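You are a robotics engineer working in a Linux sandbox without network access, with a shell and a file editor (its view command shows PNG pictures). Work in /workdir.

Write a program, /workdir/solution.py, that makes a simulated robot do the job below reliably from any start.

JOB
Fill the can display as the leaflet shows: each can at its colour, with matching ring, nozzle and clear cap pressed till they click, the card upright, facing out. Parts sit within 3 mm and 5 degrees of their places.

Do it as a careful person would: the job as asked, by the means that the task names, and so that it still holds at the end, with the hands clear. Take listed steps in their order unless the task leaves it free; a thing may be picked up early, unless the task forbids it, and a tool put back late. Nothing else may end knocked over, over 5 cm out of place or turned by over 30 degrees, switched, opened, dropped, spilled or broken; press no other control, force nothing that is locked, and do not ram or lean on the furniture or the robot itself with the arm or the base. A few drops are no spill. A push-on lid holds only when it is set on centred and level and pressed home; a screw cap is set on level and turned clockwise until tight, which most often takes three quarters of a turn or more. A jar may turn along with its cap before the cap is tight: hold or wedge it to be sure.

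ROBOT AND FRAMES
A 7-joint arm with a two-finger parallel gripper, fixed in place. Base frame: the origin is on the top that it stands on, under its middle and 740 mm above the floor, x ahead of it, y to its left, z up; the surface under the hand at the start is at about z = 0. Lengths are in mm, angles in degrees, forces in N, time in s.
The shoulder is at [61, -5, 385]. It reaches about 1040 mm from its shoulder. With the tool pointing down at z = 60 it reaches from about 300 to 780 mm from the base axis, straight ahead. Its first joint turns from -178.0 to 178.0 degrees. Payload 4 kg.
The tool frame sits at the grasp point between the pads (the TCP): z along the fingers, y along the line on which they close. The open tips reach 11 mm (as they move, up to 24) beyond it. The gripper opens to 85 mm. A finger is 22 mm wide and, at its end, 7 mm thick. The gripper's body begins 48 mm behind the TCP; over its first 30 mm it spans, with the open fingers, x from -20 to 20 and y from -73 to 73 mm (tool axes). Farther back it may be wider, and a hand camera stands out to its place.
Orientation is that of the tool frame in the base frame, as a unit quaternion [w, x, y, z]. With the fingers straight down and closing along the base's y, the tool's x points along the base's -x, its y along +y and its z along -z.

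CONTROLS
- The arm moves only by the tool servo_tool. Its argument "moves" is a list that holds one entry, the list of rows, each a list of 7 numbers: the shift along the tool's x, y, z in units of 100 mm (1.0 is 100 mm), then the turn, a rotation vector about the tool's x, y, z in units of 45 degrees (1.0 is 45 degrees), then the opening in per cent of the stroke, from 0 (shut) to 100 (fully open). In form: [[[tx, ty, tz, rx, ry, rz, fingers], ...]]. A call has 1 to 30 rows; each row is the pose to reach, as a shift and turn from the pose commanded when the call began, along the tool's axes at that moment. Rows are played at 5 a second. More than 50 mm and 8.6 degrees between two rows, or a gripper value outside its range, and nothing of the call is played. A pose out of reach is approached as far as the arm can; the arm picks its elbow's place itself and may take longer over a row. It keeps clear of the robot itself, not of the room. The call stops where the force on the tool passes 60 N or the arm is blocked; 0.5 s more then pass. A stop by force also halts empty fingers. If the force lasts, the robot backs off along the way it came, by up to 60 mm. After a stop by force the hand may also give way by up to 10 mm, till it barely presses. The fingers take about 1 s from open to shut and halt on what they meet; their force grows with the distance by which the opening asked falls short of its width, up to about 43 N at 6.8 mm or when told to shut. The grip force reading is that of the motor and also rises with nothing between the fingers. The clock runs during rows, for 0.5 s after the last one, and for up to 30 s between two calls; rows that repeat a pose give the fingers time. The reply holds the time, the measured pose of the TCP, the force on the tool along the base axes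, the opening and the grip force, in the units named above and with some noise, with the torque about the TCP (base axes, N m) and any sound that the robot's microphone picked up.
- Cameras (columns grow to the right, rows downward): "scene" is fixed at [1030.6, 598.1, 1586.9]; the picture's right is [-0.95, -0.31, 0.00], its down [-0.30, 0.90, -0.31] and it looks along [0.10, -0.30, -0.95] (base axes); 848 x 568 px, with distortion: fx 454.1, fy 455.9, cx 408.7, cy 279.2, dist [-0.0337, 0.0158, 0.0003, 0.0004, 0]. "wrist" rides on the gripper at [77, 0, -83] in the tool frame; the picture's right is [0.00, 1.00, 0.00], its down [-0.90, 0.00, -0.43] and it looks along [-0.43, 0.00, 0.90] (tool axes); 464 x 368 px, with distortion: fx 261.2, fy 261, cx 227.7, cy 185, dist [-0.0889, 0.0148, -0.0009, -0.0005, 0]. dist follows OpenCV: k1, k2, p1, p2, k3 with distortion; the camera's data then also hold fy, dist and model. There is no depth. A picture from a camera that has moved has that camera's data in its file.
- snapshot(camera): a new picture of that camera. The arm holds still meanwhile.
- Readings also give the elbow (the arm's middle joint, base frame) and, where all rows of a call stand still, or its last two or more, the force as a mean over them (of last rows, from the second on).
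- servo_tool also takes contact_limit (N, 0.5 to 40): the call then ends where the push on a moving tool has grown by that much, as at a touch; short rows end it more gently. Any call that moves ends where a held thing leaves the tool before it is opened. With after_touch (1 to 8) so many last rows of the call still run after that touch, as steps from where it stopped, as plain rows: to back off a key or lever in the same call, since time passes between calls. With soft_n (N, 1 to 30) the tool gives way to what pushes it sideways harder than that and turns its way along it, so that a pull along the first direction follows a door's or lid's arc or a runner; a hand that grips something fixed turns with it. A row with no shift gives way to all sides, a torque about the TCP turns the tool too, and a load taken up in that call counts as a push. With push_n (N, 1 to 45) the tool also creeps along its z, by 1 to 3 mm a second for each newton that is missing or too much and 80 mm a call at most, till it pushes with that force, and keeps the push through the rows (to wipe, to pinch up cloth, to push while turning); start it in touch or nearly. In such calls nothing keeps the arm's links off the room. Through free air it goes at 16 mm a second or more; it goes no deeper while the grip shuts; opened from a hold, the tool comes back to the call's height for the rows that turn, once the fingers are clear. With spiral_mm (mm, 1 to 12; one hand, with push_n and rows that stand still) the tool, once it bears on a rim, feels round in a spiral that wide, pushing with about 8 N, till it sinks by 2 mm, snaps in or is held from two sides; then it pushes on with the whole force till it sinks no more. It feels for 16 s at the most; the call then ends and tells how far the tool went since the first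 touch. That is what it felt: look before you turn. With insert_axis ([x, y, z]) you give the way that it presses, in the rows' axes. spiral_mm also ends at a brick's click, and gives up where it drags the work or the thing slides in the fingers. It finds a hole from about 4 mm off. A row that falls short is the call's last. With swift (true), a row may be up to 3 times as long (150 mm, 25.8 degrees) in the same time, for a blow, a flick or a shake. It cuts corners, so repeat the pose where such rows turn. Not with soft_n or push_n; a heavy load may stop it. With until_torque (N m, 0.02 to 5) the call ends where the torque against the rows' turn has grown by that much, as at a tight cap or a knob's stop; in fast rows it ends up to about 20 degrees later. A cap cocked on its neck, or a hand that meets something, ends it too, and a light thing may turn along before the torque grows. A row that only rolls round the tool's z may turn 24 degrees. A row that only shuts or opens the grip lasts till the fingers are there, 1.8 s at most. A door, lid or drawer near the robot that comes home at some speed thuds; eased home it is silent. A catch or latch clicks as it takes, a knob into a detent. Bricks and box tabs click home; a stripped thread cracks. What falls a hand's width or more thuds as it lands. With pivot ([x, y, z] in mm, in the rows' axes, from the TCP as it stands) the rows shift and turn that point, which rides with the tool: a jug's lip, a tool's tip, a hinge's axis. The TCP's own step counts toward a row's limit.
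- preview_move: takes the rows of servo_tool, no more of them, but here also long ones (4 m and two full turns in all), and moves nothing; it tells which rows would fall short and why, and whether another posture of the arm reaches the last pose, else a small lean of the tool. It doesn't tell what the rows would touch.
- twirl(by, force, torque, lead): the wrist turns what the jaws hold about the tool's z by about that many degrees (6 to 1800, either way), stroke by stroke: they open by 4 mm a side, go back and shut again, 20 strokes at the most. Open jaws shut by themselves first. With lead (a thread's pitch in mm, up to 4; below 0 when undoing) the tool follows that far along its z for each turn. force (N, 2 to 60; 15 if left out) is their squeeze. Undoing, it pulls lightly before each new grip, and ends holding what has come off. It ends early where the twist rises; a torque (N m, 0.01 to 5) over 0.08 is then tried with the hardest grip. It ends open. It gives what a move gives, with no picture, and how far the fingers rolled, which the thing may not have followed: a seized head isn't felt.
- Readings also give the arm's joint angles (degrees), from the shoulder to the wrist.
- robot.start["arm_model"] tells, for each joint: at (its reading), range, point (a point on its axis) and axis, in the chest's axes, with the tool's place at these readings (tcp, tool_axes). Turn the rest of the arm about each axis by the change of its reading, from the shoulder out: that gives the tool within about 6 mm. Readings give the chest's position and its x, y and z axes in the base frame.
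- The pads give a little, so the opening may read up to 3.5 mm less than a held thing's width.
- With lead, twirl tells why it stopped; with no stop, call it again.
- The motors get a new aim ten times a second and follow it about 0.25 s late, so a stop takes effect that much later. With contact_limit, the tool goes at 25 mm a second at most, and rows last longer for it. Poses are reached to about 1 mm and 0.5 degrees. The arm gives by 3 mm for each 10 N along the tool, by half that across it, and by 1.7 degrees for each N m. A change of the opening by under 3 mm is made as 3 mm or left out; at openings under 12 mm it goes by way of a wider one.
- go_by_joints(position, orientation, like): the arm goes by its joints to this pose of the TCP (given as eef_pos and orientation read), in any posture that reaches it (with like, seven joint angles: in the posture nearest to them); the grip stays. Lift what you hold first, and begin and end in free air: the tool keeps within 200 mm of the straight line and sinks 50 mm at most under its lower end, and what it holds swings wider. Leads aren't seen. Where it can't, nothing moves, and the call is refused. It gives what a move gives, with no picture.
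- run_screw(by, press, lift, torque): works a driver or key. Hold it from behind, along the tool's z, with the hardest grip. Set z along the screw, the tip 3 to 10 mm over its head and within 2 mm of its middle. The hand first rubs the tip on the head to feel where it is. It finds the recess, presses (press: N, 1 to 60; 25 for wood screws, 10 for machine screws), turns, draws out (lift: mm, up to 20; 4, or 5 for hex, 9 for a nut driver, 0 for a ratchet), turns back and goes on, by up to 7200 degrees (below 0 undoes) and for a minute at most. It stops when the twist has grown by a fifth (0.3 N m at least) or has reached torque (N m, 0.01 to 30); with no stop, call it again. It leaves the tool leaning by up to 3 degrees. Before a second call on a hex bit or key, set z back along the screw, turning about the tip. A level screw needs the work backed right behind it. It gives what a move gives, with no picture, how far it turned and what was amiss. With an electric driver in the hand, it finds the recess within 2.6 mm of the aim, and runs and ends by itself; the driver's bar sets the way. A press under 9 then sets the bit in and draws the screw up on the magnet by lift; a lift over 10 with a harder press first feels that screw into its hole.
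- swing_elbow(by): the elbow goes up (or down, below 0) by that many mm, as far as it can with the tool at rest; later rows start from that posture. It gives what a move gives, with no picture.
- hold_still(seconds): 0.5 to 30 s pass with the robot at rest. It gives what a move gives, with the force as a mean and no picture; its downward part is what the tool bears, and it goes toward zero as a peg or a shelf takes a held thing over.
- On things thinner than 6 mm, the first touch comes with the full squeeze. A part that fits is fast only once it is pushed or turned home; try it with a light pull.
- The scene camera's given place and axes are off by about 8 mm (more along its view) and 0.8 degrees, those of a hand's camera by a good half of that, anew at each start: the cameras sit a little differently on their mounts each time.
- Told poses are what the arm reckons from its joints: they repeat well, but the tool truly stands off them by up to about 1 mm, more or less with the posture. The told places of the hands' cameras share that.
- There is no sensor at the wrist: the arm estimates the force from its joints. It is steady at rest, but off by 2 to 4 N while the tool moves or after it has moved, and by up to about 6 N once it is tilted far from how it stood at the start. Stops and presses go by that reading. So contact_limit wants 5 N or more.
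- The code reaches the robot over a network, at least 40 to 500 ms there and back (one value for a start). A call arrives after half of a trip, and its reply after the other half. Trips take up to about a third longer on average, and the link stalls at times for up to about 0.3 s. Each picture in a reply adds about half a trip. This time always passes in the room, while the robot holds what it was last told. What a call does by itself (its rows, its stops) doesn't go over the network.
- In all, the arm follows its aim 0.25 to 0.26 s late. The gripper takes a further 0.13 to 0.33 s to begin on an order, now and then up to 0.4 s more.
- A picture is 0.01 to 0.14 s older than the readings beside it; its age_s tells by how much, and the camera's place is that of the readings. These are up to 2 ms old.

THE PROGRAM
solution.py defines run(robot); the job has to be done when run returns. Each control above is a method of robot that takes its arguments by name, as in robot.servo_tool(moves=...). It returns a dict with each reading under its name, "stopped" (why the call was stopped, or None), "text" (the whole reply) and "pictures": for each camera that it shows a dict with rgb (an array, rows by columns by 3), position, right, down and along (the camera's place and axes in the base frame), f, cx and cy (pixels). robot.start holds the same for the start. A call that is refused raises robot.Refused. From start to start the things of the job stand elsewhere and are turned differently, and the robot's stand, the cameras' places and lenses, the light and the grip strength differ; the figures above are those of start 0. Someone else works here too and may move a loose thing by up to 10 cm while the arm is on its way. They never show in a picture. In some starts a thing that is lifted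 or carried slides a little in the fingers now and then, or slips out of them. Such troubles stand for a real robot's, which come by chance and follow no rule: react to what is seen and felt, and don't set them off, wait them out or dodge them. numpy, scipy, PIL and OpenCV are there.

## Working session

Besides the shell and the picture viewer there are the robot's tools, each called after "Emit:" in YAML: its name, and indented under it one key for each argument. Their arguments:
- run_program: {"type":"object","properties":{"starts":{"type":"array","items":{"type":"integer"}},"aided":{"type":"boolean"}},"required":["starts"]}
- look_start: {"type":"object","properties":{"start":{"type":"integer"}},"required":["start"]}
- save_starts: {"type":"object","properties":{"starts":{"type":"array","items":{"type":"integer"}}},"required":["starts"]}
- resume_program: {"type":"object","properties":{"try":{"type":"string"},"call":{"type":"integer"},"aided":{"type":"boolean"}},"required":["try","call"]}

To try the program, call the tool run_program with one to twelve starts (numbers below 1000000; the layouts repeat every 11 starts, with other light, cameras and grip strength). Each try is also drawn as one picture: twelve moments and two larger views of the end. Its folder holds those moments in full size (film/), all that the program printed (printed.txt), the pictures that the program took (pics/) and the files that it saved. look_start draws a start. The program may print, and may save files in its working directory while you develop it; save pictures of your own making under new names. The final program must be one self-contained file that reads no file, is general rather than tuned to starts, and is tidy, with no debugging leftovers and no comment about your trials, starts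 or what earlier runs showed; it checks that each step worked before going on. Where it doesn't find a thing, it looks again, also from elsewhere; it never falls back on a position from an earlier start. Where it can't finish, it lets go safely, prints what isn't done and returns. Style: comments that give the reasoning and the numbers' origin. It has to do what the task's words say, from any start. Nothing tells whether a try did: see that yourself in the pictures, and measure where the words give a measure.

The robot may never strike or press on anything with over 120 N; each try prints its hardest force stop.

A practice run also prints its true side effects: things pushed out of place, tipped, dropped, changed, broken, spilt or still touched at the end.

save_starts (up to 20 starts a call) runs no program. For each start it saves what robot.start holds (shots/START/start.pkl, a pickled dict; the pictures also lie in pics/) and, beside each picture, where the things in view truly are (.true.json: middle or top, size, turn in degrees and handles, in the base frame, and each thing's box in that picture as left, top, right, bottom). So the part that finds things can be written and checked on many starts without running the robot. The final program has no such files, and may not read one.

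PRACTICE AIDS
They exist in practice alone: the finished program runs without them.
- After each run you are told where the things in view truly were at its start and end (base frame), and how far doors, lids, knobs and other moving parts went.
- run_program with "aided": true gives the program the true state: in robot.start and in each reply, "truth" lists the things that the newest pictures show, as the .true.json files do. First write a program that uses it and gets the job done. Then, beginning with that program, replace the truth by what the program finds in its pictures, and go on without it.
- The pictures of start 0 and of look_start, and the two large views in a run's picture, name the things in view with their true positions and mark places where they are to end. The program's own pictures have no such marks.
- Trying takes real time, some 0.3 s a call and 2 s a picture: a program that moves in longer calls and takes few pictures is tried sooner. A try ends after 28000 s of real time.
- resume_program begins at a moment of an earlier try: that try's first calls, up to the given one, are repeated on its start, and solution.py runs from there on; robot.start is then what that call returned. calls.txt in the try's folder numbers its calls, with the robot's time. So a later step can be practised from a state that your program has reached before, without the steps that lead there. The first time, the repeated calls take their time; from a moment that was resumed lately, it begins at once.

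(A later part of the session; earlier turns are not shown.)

```bash
cd /workdir/my; cat src/h_job.py
```

```text
# ----------------------------------------------------------------------------------- the job

HOVER = 45          # a carried part arrives this far above where it would first touch
# Where a part rests on its mate instead of going in, these offsets are tried in turn. A ring has
# the least play, 1.3 mm all round, so the offsets are that far apart.
PECKS = [(0, 0), (0, 0)] + [(r * np.cos(a), r * np.sin(a)) for r, turn in ((1.6, 0), (3, .5))
                            for a in (np.array([0, 3, 1, 4, 2, 5]) + turn) * np.pi / 3]
# Overview pictures as (bearing, the camera's distance from the base axis, its height, its pitch outwards).
SWEEP = ([(b, 450, 520, 15) for b in (3, -25, -53)] + [(b, 390, 520, -15) for b in (-63, -30, 3, 36, 69)]
         + [(b, 450, 520, 15) for b in (80, 55, 30)])


class Job:
    def __init__(self, robot):
        self.scene = Scene()
        self.arm = Arm(robot, self.scene)
        self.planner = Planner(self.arm)
        self.holder_shows = None

    # -- looking

    def look_at(self, place, distance, count, subject=(), earlier=(), side=(0, 0, 0)):
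        views = []
        for _ in range(count):
            self.arm.travel(self.planner.vantage(place, distance, [*earlier, *views], subject, side))
            views.append(self.arm.look())
        return views

    def glance(self, *how, **more):
        """Like look_at, but a place that is out of the camera's reach just gives no pictures."""
        try:
            return self.look_at(*how, **more)
        except Dropped:
            raise
        except Trouble:
            return []

    def sweep(self):
        """Pictures of the whole table. Only the room straight ahead is known to be free, so the arm
        first swings there; from then on the hand stays well inside what it has seen to be table."""
        arm, views, seen = self.arm, [], None
        arm.rise(max(400 - arm.T[2, 3], 0))
        x, y, _ = arm.T[:3, 3] - SHOULDER
        arm.travel(arm.joints - np.degrees(np.arctan2(y, x)) * np.eye(7)[0])
        for bearing, out, height, pitch in SWEEP:
            eye = SHOULDER * X + cylindrical(out, np.radians(bearing), height)
            if seen is None or abs(bearing) < 10 or cv2.pointPolygonTest(seen, tuple(eye[:2]), True) > 125:
                axes = downward(bearing + 180, -pitch - 25.5)
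                arm.travel(easiest(pose(eye - axes @ CAMERA[:3, 3], axes))[0])
                views.append(arm.look())
                seen = cv2.convexHull(self.scene.bare_table(views))
        return views

    def survey(self):
        scene, arm = self.scene, self.arm
        arm.fingers(STROKE)
        views = self.sweep()
        scene.find_table(views)
        # A guess that has stood up to further looks needs less merit.
        for enough in (1.1, .95, .8, .65):
            count, found = len(views), scene.find_leaflet(views) > enough
            if not found:
                views += self.glance(scene.leaflet.centre, 480, 2, [scene.leaflet], views, -.3 * scene.leaflet.T[:3, 1])
            for place in self.search_places(arm.T[:3, 3]):
                if sum(view.shows(place, 750) for view in views) < 2:
                    views += self.glance(place, 480, 1, earlier=views)
            if len(views) > count:
                scene.find_table(views)
            if found:
                break
        else:
            raise Trouble('the leaflet, which stands in the way of the arm, cannot be made out')
        arm.unknown_below = 140             # the cans are the next tallest
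        if not scene.find_holder(views):
            views += self.search_holder()
        views += self.look_at(scene.holder.centre, 290, 4, [scene.holder])
        scene.calibrate(views)
        scene.fit([scene.leaflet], views, 3 * SLIDE)
        scene.find_boards(views)
        # Most parts stand on or near the boards. Whatever else seems to be a part gets two close looks too.
        for board in scene.boards:
            views += self.look_at(board.centre, 330, 2)
        for _ in range(2):
            scene.find_parts(views)
            count = len(views)
            for part in scene.known([scene.leaflet, scene.holder]):
                close = [view for view in views if view.shows(part.centre, 450)]
                views += self.look_at(part.centre, 300, 2 - len(close), scene.parts, close)
            if len(views) == count:
                break
        for part in scene.parts[:4] + [scene.card]:
            if part.T is None:
                self.search(part)
        arm.unknown_below = 0

    def search_places(self, near):
        """Places to look at, one picture's width apart over the table, the nearest first."""
        places = chart_points(0, step=220).reshape(-1, 3)
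        places = places[(self.scene.inside_table(places) > 20) & (norm(places - SHOULDER * X, axis=1) < 950)]
        places = [p for p in places if min(t.distance(p[None] + Z)[0] for t in self.scene.known() + ROBOT) > 0]
        return sorted(places, key=lambda p: norm(p - near))

    def search_with(self, find, near, name):
        """Look round a place, then ever further off, till find succeeds on the latest pictures. A second
        round looks at the same places from other sides."""
        views, places = [], [near] + self.search_places(near)
        seen = [[] for _ in places]
        for place, earlier in list(zip(places, seen)) * 2:
            fresh = self.glance(place, 340, 2 + (place is near), earlier=earlier)
            earlier += fresh
            views = views[-4:] + fresh
            if fresh and find(views):
                return views
        raise Halt(f'the {name} is nowhere to be seen')

    def search_holder(self):
        holder = self.scene.holder
        near = np.array([520., 0, 0]) if holder.T is None else holder.centre
        return self.search_with(self.scene.find_holder, near, holder.name)

    def search(self, part):
        near = self.scene.holder.centre if part.last_seen is None else part.last_seen
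        part.T = None
        self.search_with(lambda views: self.scene.find(part, views), near, part.name)

    def examine(self, part):
        """Measure a loose part from two sides; from two more if it shows faintly or does not stand.
        Return the pictures, and whether they bear it out."""
        scene, views, needed = self.scene, [], part.evident

        def look_twice(within):
            for side in (.4, -.4):
                views.extend(self.look_at(part.centre, 165 + part.height / 2, 1, [part], views, side * part.telling))
            scene.locate(part, views, part.centre, within, part.T)
            return scene.presence(part, views)[0]

        present = look_twice(8 + part.height / 10)
        if present > needed / 2 and (present < needed or part.toppled and part.round):
            look_twice(8)
            needed *= .75
        scene.right_way_up(part, views)
        present = scene.presence(part, views)[0] * scene.painted(part, views)
        return views, present > needed and not scene.gone(part, views)

    def inspect(self, part):
        """Make sure where a part is. Anything near it that has gone from its place is found again too,
        since it may now stand in the hand's way."""
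        scene, part.missed_at = self.scene, []
        for _ in range(4):
            if part.T is None:
                self.search(part)
            part.last_seen = part.centre
            views, there = self.examine(part)
            if there:
                scene.settle(part, views)
                part.along = part.T[:3, 0]
                gone = [p for p in scene.known([part, scene.leaflet]) if not p.seated and scene.gone(p, views)]
                for other in gone:
                    self.find_again(other, views)
                if not gone or not scene.gone(part, self.look_at(part.centre, 200, 1, [part])):
                    return views
            part.missed_at.append(part.last_seen)
            scene.find(part, views)
        raise Trouble(f'the {part.name} cannot be made out')

    def find_again(self, thing, views):
        if thing is self.scene.holder:
            if not self.scene.find_holder(views):
                self.search_holder()
        else:
            thing.last_seen = thing.centre
            if not self.scene.find(thing, views):
                self.search(thing)

    # -- taking

    def check_place(self, part, views):
        """Take one more picture of a part that the hand is coming to, and fit it afresh."""
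        views.append(self.arm.look())
        before = part.T
        self.scene.fit([part], views, [1.5, 1.5, 0, 0, 0, 1.5], doubt=[2, 2, 0, 0, 0, 2])
        if norm(part.T[:3, 3] - before[:3, 3]) > 5 or self.scene.gone(part, views[-1:]):
            part.T = before
            raise Trouble(f'the {part.name} is no longer where it was')

    def pick(self, part):
        """Take a part and lift it. Tell whether it may go straight to its place."""
        arm, scene = self.arm, self.scene
        arm.fingers(STROKE)
        self.inspect(part)
        if part is scene.card:
            self.stand_card()
        _, tool, above = self.planner.take(part)
        if tool is None:
            raise Trouble(f'the hand finds no room to take the {part.name}')
        relative, may_insert = inv(part.T) @ tool, not part.needs_standing
        arm.fingers(part.width + 2 * PLAY)
        arm.travel(above)
        top, views = arm.T[2, 3], []
        try:
            self.check_place(part, views)
            arm.reach(shifted(part.T @ relative, (top - tool[2, 3]) * Z))
            if arm.feel(part.T @ relative) and arm.T[2, 3] > tool[2, 3] + 2:
                part.shunned.append(tool)
                raise Trouble(f'the fingers met something beside the {part.name}')
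            self.check_place(part, views)
            arm.reach(part.T @ relative)
            arm.take(part)
        except Trouble:
            arm.rise(top - arm.T[2, 3])
            raise
        bottom = apply(arm.T @ arm.grip, part.skin())[:, 2].min()
        tops = [t.top for t in scene.known([scene.leaflet]) if t.distance(arm.T[None, :3, 3])[0] < 150]
        arm.rise(max(max(tops, default=0) + 20 - bottom, 60))
        return may_insert

    # -- a card that has fallen over

    def stand_card(self):
        """Lying flat, the card can't be taken by its faces, and a grip from edge to edge would spoil it. So
        it is slid to the side of a board, and tipped up against that."""
        card, place = self.scene.card, None
        for _ in range(12):
            if not card.toppled:
                return
            if not card.lying:
                self.lay_card_down()
                place = None
            else:
                if place is None or place[2, 1] * card.T[2, 1] < 0:
                    place = self.planner.tipping_place()
                way = (apply(place, RUN_UP * Z[None])[0] - card.centre) * [1, 1, 0]
                turn = (heading_of(place) - heading_of(card.T) + 180) % 360 - 180
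                if norm(way) > 14:
                    self.drag_card(way)
                elif abs(turn) > 12:
                    self.turn_card(np.clip(turn, -120, 120))
                else:
                    self.tip_card_up(place)
            self.arm.fingers(STROKE)
            self.inspect(card)
        raise Trouble('the card could not be stood up')

    def set_fingertips(self, paths, opening):
        """Feel the fingertips down at the start of the easiest of these paths. Return the hand's poses along
        it, at the height that was felt."""
        arm, paths = self.arm, paths @ pose(-fingertip(opening) * Z)
        cost, joints = self.planner.path_costs(np.hstack([shifted(paths[:, :1], 60 * Z), shifted(paths, 12 * Z)]),
                                               opening, ignore=[self.scene.card])
        if not np.isfinite(cost.min()):
            raise Trouble('the hand finds no room at the card')
        path = paths[cost.argmin()]
        arm.fingers(opening)
        arm.travel(joints[cost.argmin(), 0])
        self.check_place(self.scene.card, [])
        arm.reach(shifted(path[0], 20 * Z))
        arm.feel(shifted(path[0], -12 * Z))
        return shifted(path, (arm.T - path[0])[2, 3] * Z)

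    def drag_card(self, way):
        """The pads grip its face better than the table does."""
        card, share = self.scene.card, np.linspace(0, 1, 8)
        heading, lean = grid(HEADINGS, [5, 20, 35])
        axes = downward(heading[:, None], lean[:, None] * (1 - share) + 5 * share)
        path = self.set_fingertips(pose(card.centre + np.outer(share, way), axes), 20)
        self.arm.follow(path[1:], step=7, rest=3, push_n=TOUCH)
        self.arm.rise(60)
        card.T = shifted(card.T, way + (2 - card.centre[2]) * Z)

    def turn_card(self, by):
        """The fingers stand on either side of it without gripping, which gives it 13 degrees of slack."""
        card = self.scene.card
        headings = heading_of(card.T) + np.add.outer([0, 180], np.linspace(0, by + 13 * np.sign(by), 10))
        path = self.set_fingertips(pose(card.centre, downward(headings)), card.height + 7)
        self.arm.follow(shifted(path, 1.5 * Z), rest=3)
        self.arm.rise(60)
        card.T = pose(card.centre, about(Z, by)) @ shifted(card.T, -card.centre)

    def tip_card_up(self, place):
        """The sides of the fingertips push its upper edge till the lower one meets the board. Then they swing
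        up round that edge, on a circle that is a little too tight, so that the card stays pinned."""
        arm, card, out = self.arm, self.scene.card, place[:3, 2]
        middles = apply(place, np.outer([RUN_UP + 55, 65, 11], Z)) + np.outer([0, 0, 65], Z)
        path = self.set_fingertips(pose(middles, downward(heading_of(place) + np.array([[90], [-90]]))), 50)
        arm.reach(shifted(path[0], 1.8 * Z))
        if not arm.feel(shifted(path[1], 1.8 * Z)):
            arm.rise(60)
            raise Trouble('the card did not meet the board')
        corner = shifted(arm.aim, (arm.T - arm.aim)[:3, 3] @ out * out - 65 * out - 1.8 * Z)
        angle = np.radians(np.r_[0, 0, 0:91:5])[:, None]
        swing = np.cos(angle) * (63.5 * out + 1.8 * Z) + np.sin(angle) * (63.5 * Z + 2 * out)
        arm.follow(shifted(corner, swing), rest=3)
        arm.rise(40)
        card.T = on_surface((corner[:3, 3] - 9 * out) * [1, 1, 0], heading_of(place))

    def lay_card_down(self):
        """It stands on its head, so it is pushed over onto its back, where its print will show."""
        arm, card = self.arm, self.scene.card
        tips = card.centre + 20 * Z + np.outer([-25, 40], card.T[:3, 1])
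        paths = pose(tips + fingertip(0) * Z, downward(HEADINGS)[:, None])
        cost, joints = self.planner.path_costs(np.hstack([shifted(paths[:, :1], 60 * Z), paths]), 0, ignore=[card])
        if not np.isfinite(cost.min()):
            raise Trouble('the hand finds no room at the card')
        arm.fingers(0)
        arm.travel(joints[cost.argmin(), 0])
        arm.follow(paths[cost.argmin()], step=10)
        arm.rise(60)
        card.last_seen, card.T = tips[1] * [1, 1, 0], None

    # -- putting

    def check_grip(self, view):
        """See whether the part has slid or swung between the pads. What lies behind it can feign
        that, so the same must show again from higher up, against another background. Only coloured
        parts show well enough in the hand; for the others it is left to feel."""
        arm = self.arm
        if arm.load is self.scene.card:
            return self.check_card_grip(view)
        grip = self.seen_grip(view) if arm.load.colour else arm.grip
        if not np.allclose(grip, arm.grip):
            arm.rise(35)
            again = self.seen_grip(arm.look())
            if norm(apply(again - grip, arm.load.skin()), axis=1).mean() < 1.5 + arm.load.height / 40:
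                arm.grip, view.held[0].T = again, view.tool @ again

    def check_card_grip(self, view):
        """Measure where the card is along its length, if it hangs straight under the camera."""
        arm, held = self.arm, view.held[0]
        if abs(arm.grip[0, 2]) < .1:
            shifts = np.arange(-9, 9, .25)
            poses = held.T @ pose(np.outer(shifts, X))
            scores = view.match(held.ends, inv(view.T) @ poses, BLURS[1], view.unhidden(hand=False), True)
            held.T = poses[(scores - abs(shifts) / 2).argmax()]
            arm.grip = inv(view.tool) @ held.T

    def seen_grip(self, view):
        """A picture from one side tells a slide, a shift and a swing apart poorly, so each further freedom
        must pay for itself with a clearly better match. Of a small part it can only tell a slide."""
        held = view.held[0]
        axes = view.tool[:3, :3] @ about(Y, np.degrees(np.arctan2(*view.tool[2, [0, 2]])))      # z is up
        score = self.scene.scorer([held], [view])
        slides = shifted(held.T, np.outer(np.linspace(-1, .5, 46) * min(held.height / 2, 20), axes[:, 2]))
        poses = [held.T, slides[score(slides, .5).argmax()]]
        for swing in (0, 3) if held.height > 30 else ():
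            self.scene.fit([held], [view], [2, 0, 3, 0, swing, 0], axes)
            poses.append(held.T)
            held.T = poses[0]
        scores = score(np.array(poses), 1)
        self.report_grip(poses, scores[None], view)
        return inv(view.tool) @ poses[(scores / [1, 1.15, 1.3, 1.42][:len(poses)]).argmax()]

    def report_grip(self, *a):
        pass

    def check_display(self, views, pocket):
        """Measure the holder, and the can that a part is to go on. Tell whether it is about where it was."""
        scene = self.scene
        before = scene.holder.T
        scene.fit(scene.display(), views, 2 * SLIDE)
        present, visible = scene.presence(scene.holder, views[-1:], scene.holder.outline)
        if visible > .1 and present < self.holder_shows:
            self.find_again(scene.holder, views[-1:])
            if abs(scene.holder.T - before).max() < 3:
                self.holder_shows = present - .1        # a false alarm
            return False
        if abs(scene.holder.T - before)[:3, 3].max() > 8 or norm(turn_between(before, scene.holder.T)) > 3:
            return False
        if pocket and scene.stack(pocket):
            scene.fit(scene.stack(pocket), views, [1, 1, 0, 0, 0, 0], doubt=[.6, .6, 0, 0, 0, 0])
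        return True

    def hand_for(self, goal):
        """The hand pose, nearest to the present one, that holds the load at a goal."""
        arm = self.arm
        if arm.load.round:
            turn = goal[:3, :3].T @ (arm.aim @ arm.grip)[:3, :3]
            goal = goal @ pose(axes=about(Z, np.degrees(np.arctan2(turn[1, 0] - turn[0, 1], turn[0, 0] + turn[1, 1]))))
        return goal @ inv(arm.grip)

    def deliver(self, part, may_insert):
        """Bring the part in the hand home if this grip allows it, else to where it can be taken anew."""
        arm = self.arm
        for _ in range(6):
            home, tool, above = self.planner.bring(part, arm.grip, may_insert)
            goal = tool @ arm.grip
            arm.travel(above)
            view = arm.look()
            self.check_grip(view)
            if norm(turn_between(self.hand_for(goal), tool)) > 8:
                continue
            if not home:
                self.set_down(part, goal)
                may_insert = True
            else:
                in_holder = inv(self.scene.home(part)) @ goal
                if self.check_display([view], part.pocket):
                    may_insert = self.insert(part, in_holder, view)
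            if not arm.load:
                return
        raise Trouble(f'the {part.name} could not be brought to its place')

    def set_down(self, part, goal):
        arm = self.arm
        arm.reach(shifted(self.hand_for(goal), 12 * Z))
        arm.feel(shifted(self.hand_for(goal), -6 * Z))
        if part is self.scene.card:
            return self.regrip_card(goal[2, 3])
        arm.release()
        arm.rise(part.top - arm.T[2, 3] + 50)

    def regrip_card(self, floor):
        """Only an upright hand fits between the caps. So the card is stood on its edge, where the
        half-open fingers keep it from falling while the hand rights itself about them."""
        arm, card = self.arm, self.scene.card
        arm.release(5)
        card.T = on_surface([*card.T[:2, 3], floor], heading_of(card.T))
        arm.reach(card.T @ inv(upright_grip(card, arm.grip)))
        arm.take(card)
        arm.rise(60)

    def insert(self, part, in_holder, first_view):
        """Feel the part into its place and leave it there. Return False if it will not go in with
        this grip; if the holder has moved, the part just stays in the hand."""
        arm, scene, views = self.arm, self.scene, [first_view]
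        clicks, lift = arm.clicks, (part.entry + 12) * Z
        for peck in PECKS if part.round else PECKS[:3]:
            arm.reach(shifted(self.hand_for(scene.home(part) @ in_holder), lift))
            views.append(arm.look())
            self.check_grip(views[-1])
            if not self.check_display(views, part.pocket):
                arm.rise(HOVER)
                return True
            # A touch may shift the holder, so only the next picture counts after it.
            views, home = [], scene.home(part)
            tool = shifted(self.hand_for(home @ in_holder), home[:3, :2] @ peck)
            arm.reach(shifted(tool, lift))
            if part.round or self.lead_card_in(tool):
                arm.feel(shifted(tool, -7 * Z))
            is_in = arm.T[2, 3] - tool[2, 3] < part.engaged
            fast = arm.clicks > clicks or is_in and (not part.snaps or arm.press(22))
            if fast or arm.T[2, 3] - tool[2, 3] < min(part.engaged, 5):
                self.leave(part, fast)
                return True
            arm.reach(shifted(tool, lift))
        arm.rise(HOVER)
        return False

    def lead_card_in(self, tool):
        """The slot is only 1.4 mm longer than the card, and chamfered only along its sides. So the card is
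        tipped, one corner goes in well short of the slot's end and slides up to it, and the other follows."""
        arm = self.arm

        def tipped(along, lift):
            return tool @ arm.grip @ pose([along, 0, lift], about(Y, 4)) @ inv(arm.grip)

        arm.reach(tipped(-2.5, 22))
        if arm.feel(tipped(-2.5, 9.5)):
            return False
        arm.feel(tipped(1, 9.5))
        return not arm.feel(tipped(.7, 3))

    def leave(self, part, fast):
        """Let go of a part that is in its place, and make sure that it is."""
        arm, scene = self.arm, self.scene
        arm.release()
        part.T = scene.home(part)
        part.sunk, part.along = max(scene.holder.height - part.seat_z, 0), part.T[:3, 0]
        arm.rise(max(part.top - arm.T[2, 3] + 45, 50))
        if not fast:
            self.press_home(part)
        part.seated = True
        views = [arm.look()]
        self.check_display(views, part.pocket)
        if not part.snaps and (scene.gone(part, views) or part is scene.card and not self.card_is_home()):
            part.seated = False
            raise Trouble(f'the {part.name} did not stay in its place')

    def card_is_home(self):
        """Look at the card from in front, and measure how deep and how level it stands in its slot."""
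        scene, card = self.scene, self.scene.card
        views = self.look_at(card.centre, 220, 2, [card], side=-.6 * card.T[:3, 1])
        scene.fit(scene.display(), views, 2 * SLIDE)
        home = scene.home(card)
        scene.fit([card], views, [1.5, .7, 3, 1.5, 2, 0], home[:3, :3])
        scene.face_card(views)
        lean, tilt, yaw = abs(turn_between(home, card.T))
        return (scene.presence(card, views)[0] > card.evident and (card.T - home)[2, 3] < 3
                and tilt < 2.5 and max(lean, yaw) < 6)

    def press_home(self, part):
        """A weak grip slides on a part before it clicks; then the fingertips press on its top instead."""
        arm = self.arm
        opening = 25 if isinstance(part, Ring) else 0       # astride the valve cup, or together
        arm.fingers(opening)
        heading = np.degrees(np.arctan2(arm.T[1, 1], arm.T[0, 1])) - 90
        tool = pose(part.T[:3, 3] + (part.height + fingertip(opening)) * Z, downward(heading))
        clicks = arm.clicks
        arm.reach(shifted(tool, 30 * Z))
        arm.reach(shifted(tool, 12 * Z))
        there = arm.feel(shifted(tool, -7 * Z))
        clicked = arm.clicks > clicks or there and arm.press(35)
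        arm.rise(50)
        arm.fingers(STROKE)
        if not (there or clicked):
            part.last_seen, part.T = part.centre * [1, 1, 0], None
            raise Trouble(f'the {part.name} fell off its can')
        if not clicked:
            raise Trouble(f'the {part.name} did not click')

    # -- the whole

    def fit_part(self, part):
        # In its place the holder has a presence of 0.9 or more; pushed along its length, of up to 0.8.
        may_insert, self.holder_shows = True, .82
        for _ in range(7):
            try:
                if not self.arm.load:
                    may_insert = self.pick(part)
                self.deliver(part, may_insert)
            except Trouble as trouble:
                print(f'{trouble}; trying again')
            if part.seated:
                return
        raise Trouble(f'the {part.name} could not be fitted')

    def fill(self):
        scene = self.scene
        self.survey()
        for kind in (Can, Ring, Nozzle, Cap, Card):
            # The nearest first, since the hand leans over them to reach the farther ones.
            parts = sorted((p for p in scene.parts if isinstance(p, kind)),
                           key=lambda p: np.inf if p.T is None else norm((p.centre - SHOULDER)[:2]))
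            for part, pocket in zip(parts, COLOURS):
                if kind in (Nozzle, Cap):
                    part.pocket = pocket
                self.fit_part(part)

    def withdraw(self):
        """Put down what is still in the hand, and lift the hand clear of everything."""
        arm = self.arm
        if arm.load:
            _, tool, above = self.planner.bring(arm.load, arm.grip, False)
            arm.travel(above)
            arm.feel(shifted(tool, -7 * Z))
            arm.release()
        arm.rise(max(280 - arm.T[2, 3], 0))


def run(robot):
    job = Job(robot)
    try:
        job.fill()
    except (Trouble, Halt, robot.Refused) as trouble:
        print(f'Stopped: {trouble}.')
    try:
        job.withdraw()
    except (Trouble, Halt, robot.Refused) as trouble:
        print(f'The hand may not be clear: {trouble}.')
    left = [part.name for part in job.scene.parts if not part.seated]
    print('Not done: ' + ', '.join(left) + '.' if left else 'The display is filled.')
```

```bash
cd /workdir/my; cat src/a_geometry.py src/b_things.py
```

```text
"""Fill the can display: cans, rings, nozzles, caps and last the card, in the leaflet's order.

Everything is found with the wrist camera, by laying the outlines of known shapes over its
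pictures. Lengths are in mm, angles in degrees, forces in N; poses are 4x4 matrices in the base
frame, and most functions take whole stacks of them at once.
"""
import copy
import itertools

import cv2
import numpy as np
from numpy.linalg import inv, norm
from scipy.spatial.transform import Rotation

X, Y, Z = np.eye(3)
HEADINGS = np.arange(0, 360, 15)
RANDOM = np.random.default_rng(0)


class Trouble(Exception):
    """A step did not work out, but may be tried again; the message says which."""


class Halt(Exception):
    """It is not safe, or of no use, to go on."""


# ---------------------------------------------------------------------------------- geometry

def pose(place=(0, 0, 0), axes=np.eye(3)):
    place, axes = np.asarray(place, float), np.asarray(axes, float)
    T = np.zeros(np.broadcast_shapes(place.shape[:-1], axes.shape[:-2]) + (4, 4))
    T[..., :3, :3], T[..., :3, 3], T[..., 3, 3] = axes, place, 1
    return T


def spin(vector):
    """The rotation matrix of a rotation vector."""
    vector = np.asarray(vector, float)
    axes = Rotation.from_rotvec(vector.reshape(-1, 3), degrees=True).as_matrix()
    return axes.reshape(vector.shape[:-1] + (3, 3))


def about(axis, angle):
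    return spin(np.multiply.outer(angle, axis))


def turn_between(A, B):
    """The rotation vector from pose A to pose B, in A's axes."""
    return Rotation.from_matrix(A[:3, :3].T @ B[:3, :3]).as_rotvec(degrees=True)


def downward(heading, lean=0):
    """Tool axes with the fingers down and the camera looking towards the heading. The lean
    swings the fingers that way too, about the line on which they close."""
    return about(Z, heading) @ about(-Y, lean) @ np.diag([-1., 1, -1])


def apply(T, points):
    return points @ np.swapaxes(T[..., :3, :3], -1, -2) + T[..., None, :3, 3]


def shifted(T, by):
    return pose(T[..., :3, 3] + by, T[..., :3, :3])


def angle_from_up(direction):
    return np.degrees(np.arccos(np.clip(direction[..., 2], -1, 1)))


def heading_of(T):
    """The direction of a pose's x axis, seen from above."""
    return np.degrees(np.arctan2(T[1, 0], T[0, 0]))


def grid(*values):
    """All combinations of the given values, as one flat array for each of them."""
    return [a.ravel() for a in np.meshgrid(*values, indexing='ij')]


def climb(score, spread, x, rounds, tries):
    """Maximise a score of stacked vectors by the cross-entropy method: try a random cloud round x,
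    move to its best sixth and take that sixth's shape for the next cloud."""
    shape = np.diag(spread)
    for _ in range(rounds):
        steps = RANDOM.standard_normal((tries, len(x))) @ shape
        steps[0] = 0
        best = steps[np.argsort(-score(x + steps))[:tries // 6]]
        x = x + best.mean(0)
        shape = np.linalg.qr(np.vstack([best * .85 / len(best) ** .5, shape * .4]), mode='r')
    return x


# ------------------------------------------------------------------------------------ things
# All sizes were measured in close pictures, to about 0.3 mm. An outline is a list of
# (points, cue): a line that runs anticlockwise round a region as the eye sees it, and the cue
# (see View.edges) by which that region stands out. Eyes are given in the thing's own frame.

COLOURS = ('red', 'yellow', 'green', 'blue')
POCKET_X = dict(zip(COLOURS, (-108, -36, 36, 108)))
SLIDE = np.array([1, 1, 0, 0, 0, .3])       # how a thing may be off that stands flat: x, y and yaw


def rectangle(x, y, length, width, z, steps):
    corners = np.array([[-1, -1], [1, -1], [1, 1], [-1, 1], [-1, -1]]) * [length, width] / 2
    sides = [np.linspace(*corners[i:i + 2], steps[i % 2], endpoint=False) for i in range(4)]
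    line = np.vstack(sides + [corners[:1]]) + [x, y]
    return np.c_[line, np.full(len(line), z)]


def cylindrical(radius, angle, z):
    return np.stack(np.broadcast_arrays(radius * np.cos(angle), radius * np.sin(angle), z), -1)


def arc(eyes, radius, z, half=180, steps=16):
    """That part of a circle round the axis which lies within half degrees of the eye's side."""
    angles = np.radians(half * np.linspace(-1, 1, steps + 1))
    return cylindrical(radius, np.arctan2(eyes[:, 1:2], eyes[:, :1]) + angles, z)


def sleeve(eyes, r0, z0, r1, z1, ends=True):
    """The outline of a cone's wall from z0 to z1, with or without its end faces."""
    height = eyes[:, 2:]
    off_axis = np.hypot(eyes[:, :1], eyes[:, 1:2]) + 1e-9
    half = np.arccos(np.clip((r0 + (r1 - r0) * (height - z0) / (z1 - z0)) / off_axis, -1, 1))
    # An end face that is in view is bounded by its far arc, a hidden one by its near arc.
    low = 2 * half - 2 * np.pi * (ends & (height < z0))
    high = 2 * np.pi * (ends & (height > z1)) - 2 * half
    along, up = np.arange(12) / 12, np.arange(3) / 3
    angle = np.hstack([low * along - half, half + 0 * up, high * along + half, 0 * up - half, -half])
    level = np.r_[0 * along, up, 1 + 0 * along, 1 - up, 0]
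    return cylindrical(r0 + (r1 - r0) * level, np.arctan2(eyes[:, 1:2], eyes[:, :1]) + angle,
                       z0 + (z1 - z0) * level)


class Thing:
    """A rigid box or cylinder. Its frame T lies in the middle of its underside, z up through it."""
    round = seated = False
    # The least Scene.presence that counts. Real things give 0.6 to 1 and bare places 0.2; the plainer a
    # thing's outline, the more it gets from the edges of other things.
    evident = .4

    def __init__(self, name, T=None, size=None, colour=None):
        self.name, self.T, self.colour = name, T, colour
        self.size = np.array(size or self.size, float)
        self.width, self.height = self.size[1:]

    @property
    def centre(self):
        return self.T[:3, 3] + self.T[:3, 2] * self.height / 2

    @property
    def top(self):
        return apply(self.T, self.skin())[:, 2].max()

    def marks(self, eyes):
        """Those lines of its outline that tell it from other things."""
        return [(line, cue) for line, cue in self.outline(eyes) if cue in TINTS]

    def shows_from(self, eye):
        return norm(eye - self.centre) < 400

    def leeway(self, reach):
        """How far a fit may take it along and about the base axes, from a start that is this near."""
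        return reach * SLIDE

    def skin(self):
        """Points whose hull is the thing."""
        if self.round:
            angle, z = grid(np.radians(np.arange(0, 360, 22.5)), [0, self.height])
            return cylindrical(self.width / 2, angle, z)
        return np.stack(grid(np.linspace(-.5, .5, 7), np.linspace(-.5, .5, 3), [0, 1]), -1) * self.size

    def beyond(self, x, y, z):
        """How far points in its own frame lie outside each of its pairs of faces."""
        ends = abs(z - self.height / 2) - self.height / 2
        if self.round:
            return np.hypot(x, y) - self.width / 2, ends
        return abs(x) - self.size[0] / 2, abs(y) - self.width / 2, ends

    def distance(self, points, T=None):
        local = apply(inv(self.T if T is None else T), points)
        beyond = np.array(self.beyond(*np.moveaxis(local, -1, 0)))
        return norm(np.maximum(beyond, 0), axis=0) + np.minimum(beyond.max(0), 0)


class Holder(Thing):
    size = (300, 105, 30)

    def outline(self, eyes):
        patches = [(rectangle(x, -21, 48, 18, 30.3, (4, 2)), colour) for colour, x in POCKET_X.items()]
        return patches + [(rectangle(0, 0, 300, 105, 30, (16, 6)), 'any')]


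class Leaflet(Thing):
    """An A3 sheet that leans back by 30 degrees over a foot plate; T lies under its lower edge."""
    size = (422, 195, 268)
    SHEET = pose([0, 0, 7], about(X, 59.5))
    PRINT = apply(SHEET, np.stack(grid(np.linspace(-200, 200, 24), np.linspace(10, 290, 17), [0]), -1))

    def outline(self, eyes):
        return [(apply(self.SHEET, rectangle(0, 150.5, 421, 301, 0, (10, 7))), 'paper')]

    def skin(self):
        x, y = grid(np.linspace(-213, 213, 15), np.linspace(0, 1, 11))
        return np.vstack([apply(self.SHEET, np.c_[x, 304 * y, 0 * y]), np.c_[x, self.width * y, 0 * y]])

    def beyond(self, x, y, z):
        return abs(x) - 211, y - self.width, z - self.height, (z - 7) * .508 - y * .862


class Part(Thing):
    """A thing to be fitted.

    seat: its place in the holder's frame.   short: how far above that the hand is to bring it.
    entry: how much higher still it meets its mate.   engaged: resting no higher than this, it is in.
    snaps: it needs a push.
    holds: heights for the grip, best first.   wall: the heights between which pads can bear on it.
    bearing: how much of that makes a firm grip.
    """
    round = snaps = True
    short = sunk = 0        # sunk: how much of it is hidden in the holder just now

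    def __init__(self, kind, colour=None):
        super().__init__(f'{colour} {kind}' if colour else kind, colour=colour)
        self.pocket, self.last_seen, self.along = colour, None, X       # along: its x axis when last seen
        self.missed_at, self.shunned = [], []       # where it was looked for in vain; hand poses that failed
        self.pivot = 41 if kind == 'can' else self.height / 2       # the middle of what shows best

    @property
    def seat(self):
        return pose([POCKET_X[self.pocket], 18, self.seat_z])

    @property
    def toppled(self):
        return bool(self.T[2, 2] < .7)

    @property
    def lying(self):
        return bool(abs(self.T[2, 2]) < .7)

    @property
    def needs_standing(self):
        """Standing it up first shows which way up it is, and allows a grip that is firm enough for the push."""
        return self.snaps and self.toppled

    @property
    def telling(self):
        """The line, if any, along which to look at it: which way up a lying part is shows only at its ends."""
        return self.T[:3, 2] * (self.snaps and self.lying)

    def leeway(self, reach):
        return [reach, reach, 2, 6, 6, 6]

    def wrong_way_up(self, view, eye):
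        """A vote, for parts whose outline is much the same either way up."""
        return 0

    def balls(self):
        """The part as balls (x, y, z, radius), for carrying it past other things."""
        radius = self.width / 2 if self.round else 8
        x, z = grid([0] if self.round else np.linspace(-48, 48, 5),
                    np.linspace(radius * .7, self.height - radius * .7, 4))
        return np.c_[x, 0 * x, z, np.full(len(x), radius * 1.15)]


class Can(Part):
    size = (45, 45, 125)
    seat_z, entry, engaged, snaps = 8, 22, 10, False
    holds, wall, bearing = (84, 60, 35), (2, 100), 28

    def outline(self, eyes):
        lowest = max(self.sunk, 3)
        shoulder = sleeve(eyes, 22.5, 79, 22.5, 101)[:, 12:]
        return [(sleeve(eyes, 22.5, lowest, 22.5, 79, ends=False), self.colour),    # the label
                (arc(eyes, 22.5, 96.5, 60, 6), 'bright'),                           # over its black band
                (shoulder, 'any'), (shoulder[:, 3:-3], 'white'),
                (arc(eyes, 10.7, 117.8, steps=12), 'any')]                          # the valve cup

    def shows_from(self, eye):
        """Seen at a glancing angle, the label only mirrors the table."""
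        x, y, z = apply(inv(self.T), eye[None])[0]
        return super().shows_from(eye) and np.hypot(x, y) - 22.5 > .25 * abs(z - 50)

    def paint(self, eyes):
        """Places that have its colour."""
        return np.hstack([arc(eyes, 22.5, z, 50, 4) for z in (28, 40, 52, 64, 74)])

    def skin(self):
        body = super().skin()
        return np.vstack([body * [1, 1, 104 / 125], body * [.5, .5, 1]])

    def beyond(self, x, y, z):
        # The last face cuts the corner off between the shoulder and the valve.
        return (*super().beyond(x, y, z), (np.hypot(x, y) - 22.5) * .8 + (z - 104) * .6)


class Ring(Part):
    size, evident = (39, 39, 12), .5
    seat_z, entry, engaged = 112.5, 21, 7
    holds, wall, bearing = (6,), (0, 11), 9

    def outline(self, eyes):
        above = eyes[:, 2:] > 6
        # Of the bore's far end, an arc shows through its near end: the shorter, the more slanting the view.
        slant = np.hypot(eyes[:, :1], eyes[:, 1:2]) / (abs(eyes[:, 2:] - 6) + 1e-9)
        half = np.degrees(np.arccos(np.minimum(slant * 12 / 23, 1))) * np.where(above, -.8, .8)
        return [(sleeve(eyes, 19.2, 0, 18.3, 11.2), self.colour),
                (arc(eyes, 11.5, 12. * above), 'any'),
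                (arc(-eyes, 12.4, 12. * ~above, half, 4), self.colour),
                (arc(eyes, 19.2 - above, 11.4 * above, 60, 6), 'any')]

    def paint(self, eyes):
        """The top may be blown out by the light; the wall shows only from the side."""
        top, wall = arc(eyes, 15, 12. * (eyes[:, 2:] > 6), steps=8), arc(eyes, 18.7, 5, 60, 8)
        return np.hstack([top, wall]) if norm(eyes[0, :2]) > .5 * abs(eyes[0, 2]) else top


class Nozzle(Part):
    size, evident = (14.8, 14.8, 16), .55
    seat_z, entry, engaged = 126, 7.5, 12
    holds, wall, bearing = (9,), (0, 15.5), 12

    def outline(self, eyes):
        body, end = sleeve(eyes, 7.4, 0, 7.4, 15.3), 16. * (eyes[:, 2:] > 8)
        return [(body, 'white'), (body, 'any'), (arc(eyes, 6.7, end, 80, 6), 'any')]

    def marks(self, eyes):
        # Of a standing one only the top is sure to catch the light.
        return super().marks(eyes) if self.lying else [(arc(eyes, 6.7, 16 * (not self.toppled)), 'white')]

    def leeway(self, reach):
        return [reach, reach, 2, 0, 0, 6]           # too small to tell a tilt by, or to rest tilted

    def shading(self):
        """Places on it, their normals and how bright they should be: the more so the more they face up."""
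        angle, z = grid(np.radians(HEADINGS), [4, 12])
        points = np.vstack([cylindrical(7.4, angle, z), cylindrical(4.5, angle, 16 * (z > 8))])
        normals = np.vstack([cylindrical(1, angle, 0), cylindrical(0, angle, np.sign(z - 8))]) @ self.T[:3, :3].T
        return apply(self.T, points), normals, .65 + .35 * normals[:, 2]

    def wrong_way_up(self, view, eye):
        """The light varies by under 0.05 of its mean over the plain top, and by 0.1 to 0.4 over the
        underside, where the bore is."""
        facing = (eye[2] - 8) / norm(eye - 8 * Z)
        end = cylindrical(*grid([0, 1.5, 3, 4.2], np.radians(HEADINGS[::3])), 16 * (facing > 0))
        light = view.tints(apply(self.T, end))[2]
        return facing ** 3 * np.clip(light.std() / light.mean() - .08, -.06, .06)


class Cap(Part):
    size, evident = (46.4, 46.4, 39), .6
    seat_z, entry, engaged = 108.5, 34, 11
    holds, wall, bearing = (28, 20), (0, 37), 22

    def outline(self, eyes):
        return [(sleeve(eyes, 23.1, 0, 23.1, 37.5), 'clear'),
                (arc(eyes, 21.8, 39. * (eyes[:, 2:] > 20), 70, 6), 'any')]


class Card(Part):
    """Its printed, purple face looks along its -y; the back and the edges are white."""
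    size, evident, round = (110, 4, 65), .75, False
    # The hand does not fit any deeper between the caps, so the card slides the last bit down its slot.
    seat_z, short, entry, engaged, snaps = 8, 12, 10, -2, False
    holds, wall, bearing = (59,), (0, 65), 12

    @property
    def seat(self):
        return pose([0, -40, self.seat_z])

    @property
    def telling(self):
        return self.T[:3, 1] * (not self.lying)

    def leeway(self, reach):
        askew = self.lying or self.sunk > 0
        return [2 * reach, 2 * reach, 2 * askew, 3 * askew, 3 * askew, 5]

    def corners(self, eyes):
        """Round its silhouette: the corners are low on faces in view, and at the top on hidden ones."""
        left, right, face = np.where([eyes[:, 0] > -55, eyes[:, 0] < 55, abs(eyes[:, 1]) < 2], 65., self.sunk)
        top = np.full(len(eyes), 65.)
        z = np.stack([top, top, right, right, face, face, left, left, top], 1)
        x, y = np.array([[-1, 1, 1, 1, 1, -1, -1, -1, -1], [-1, -1, -1, 1, 1, 1, 1, -1, -1]]) * [[55], [2.1]]
        return np.stack(np.broadcast_arrays(x, y, z), -1)

    def outline(self, eyes):
        side = np.sign(eyes[:, None, 1:2])
        if self.lying:
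            return [(rectangle(0, 32.5, 110, 65, 2, (6, 4))[:, [0, 2, 1]] * (side * Y + X + Z), 'any')]
        corners = self.corners(eyes) * (side * Y + X + Z)
        top = rectangle(0, 0, 110, 4.4, 65, (8, 1)) * (side * (X + Y) + Z)
        sides = [np.linspace(corners[:, i], corners[:, i + 1], steps, endpoint=False, axis=1)
                 for i, steps in enumerate((6, 4, 1, 4, 6, 4, 1, 4))]
        # The upper edge is brighter than all behind it, but not always than the face in front of it.
        return [(top[:, :9], 'edge'), (top[:, 8:], 'any'), (np.hstack(sides + [corners[:, -1:]]), 'any')]

    marks = outline

    def ends(self, eyes):
        """The short edges: seen edge-on, they alone tell where it is along its length. An end face in
        shade shows only by its upper edge, one in the light only by its lower edge."""
        lower = [self.corners(eyes)[:, i:i + 2] for i in (2, 6)]
        return [(line, 'edge') for line in lower + [line * [1, 1, 0] + 65 * Z for line in lower]]
```

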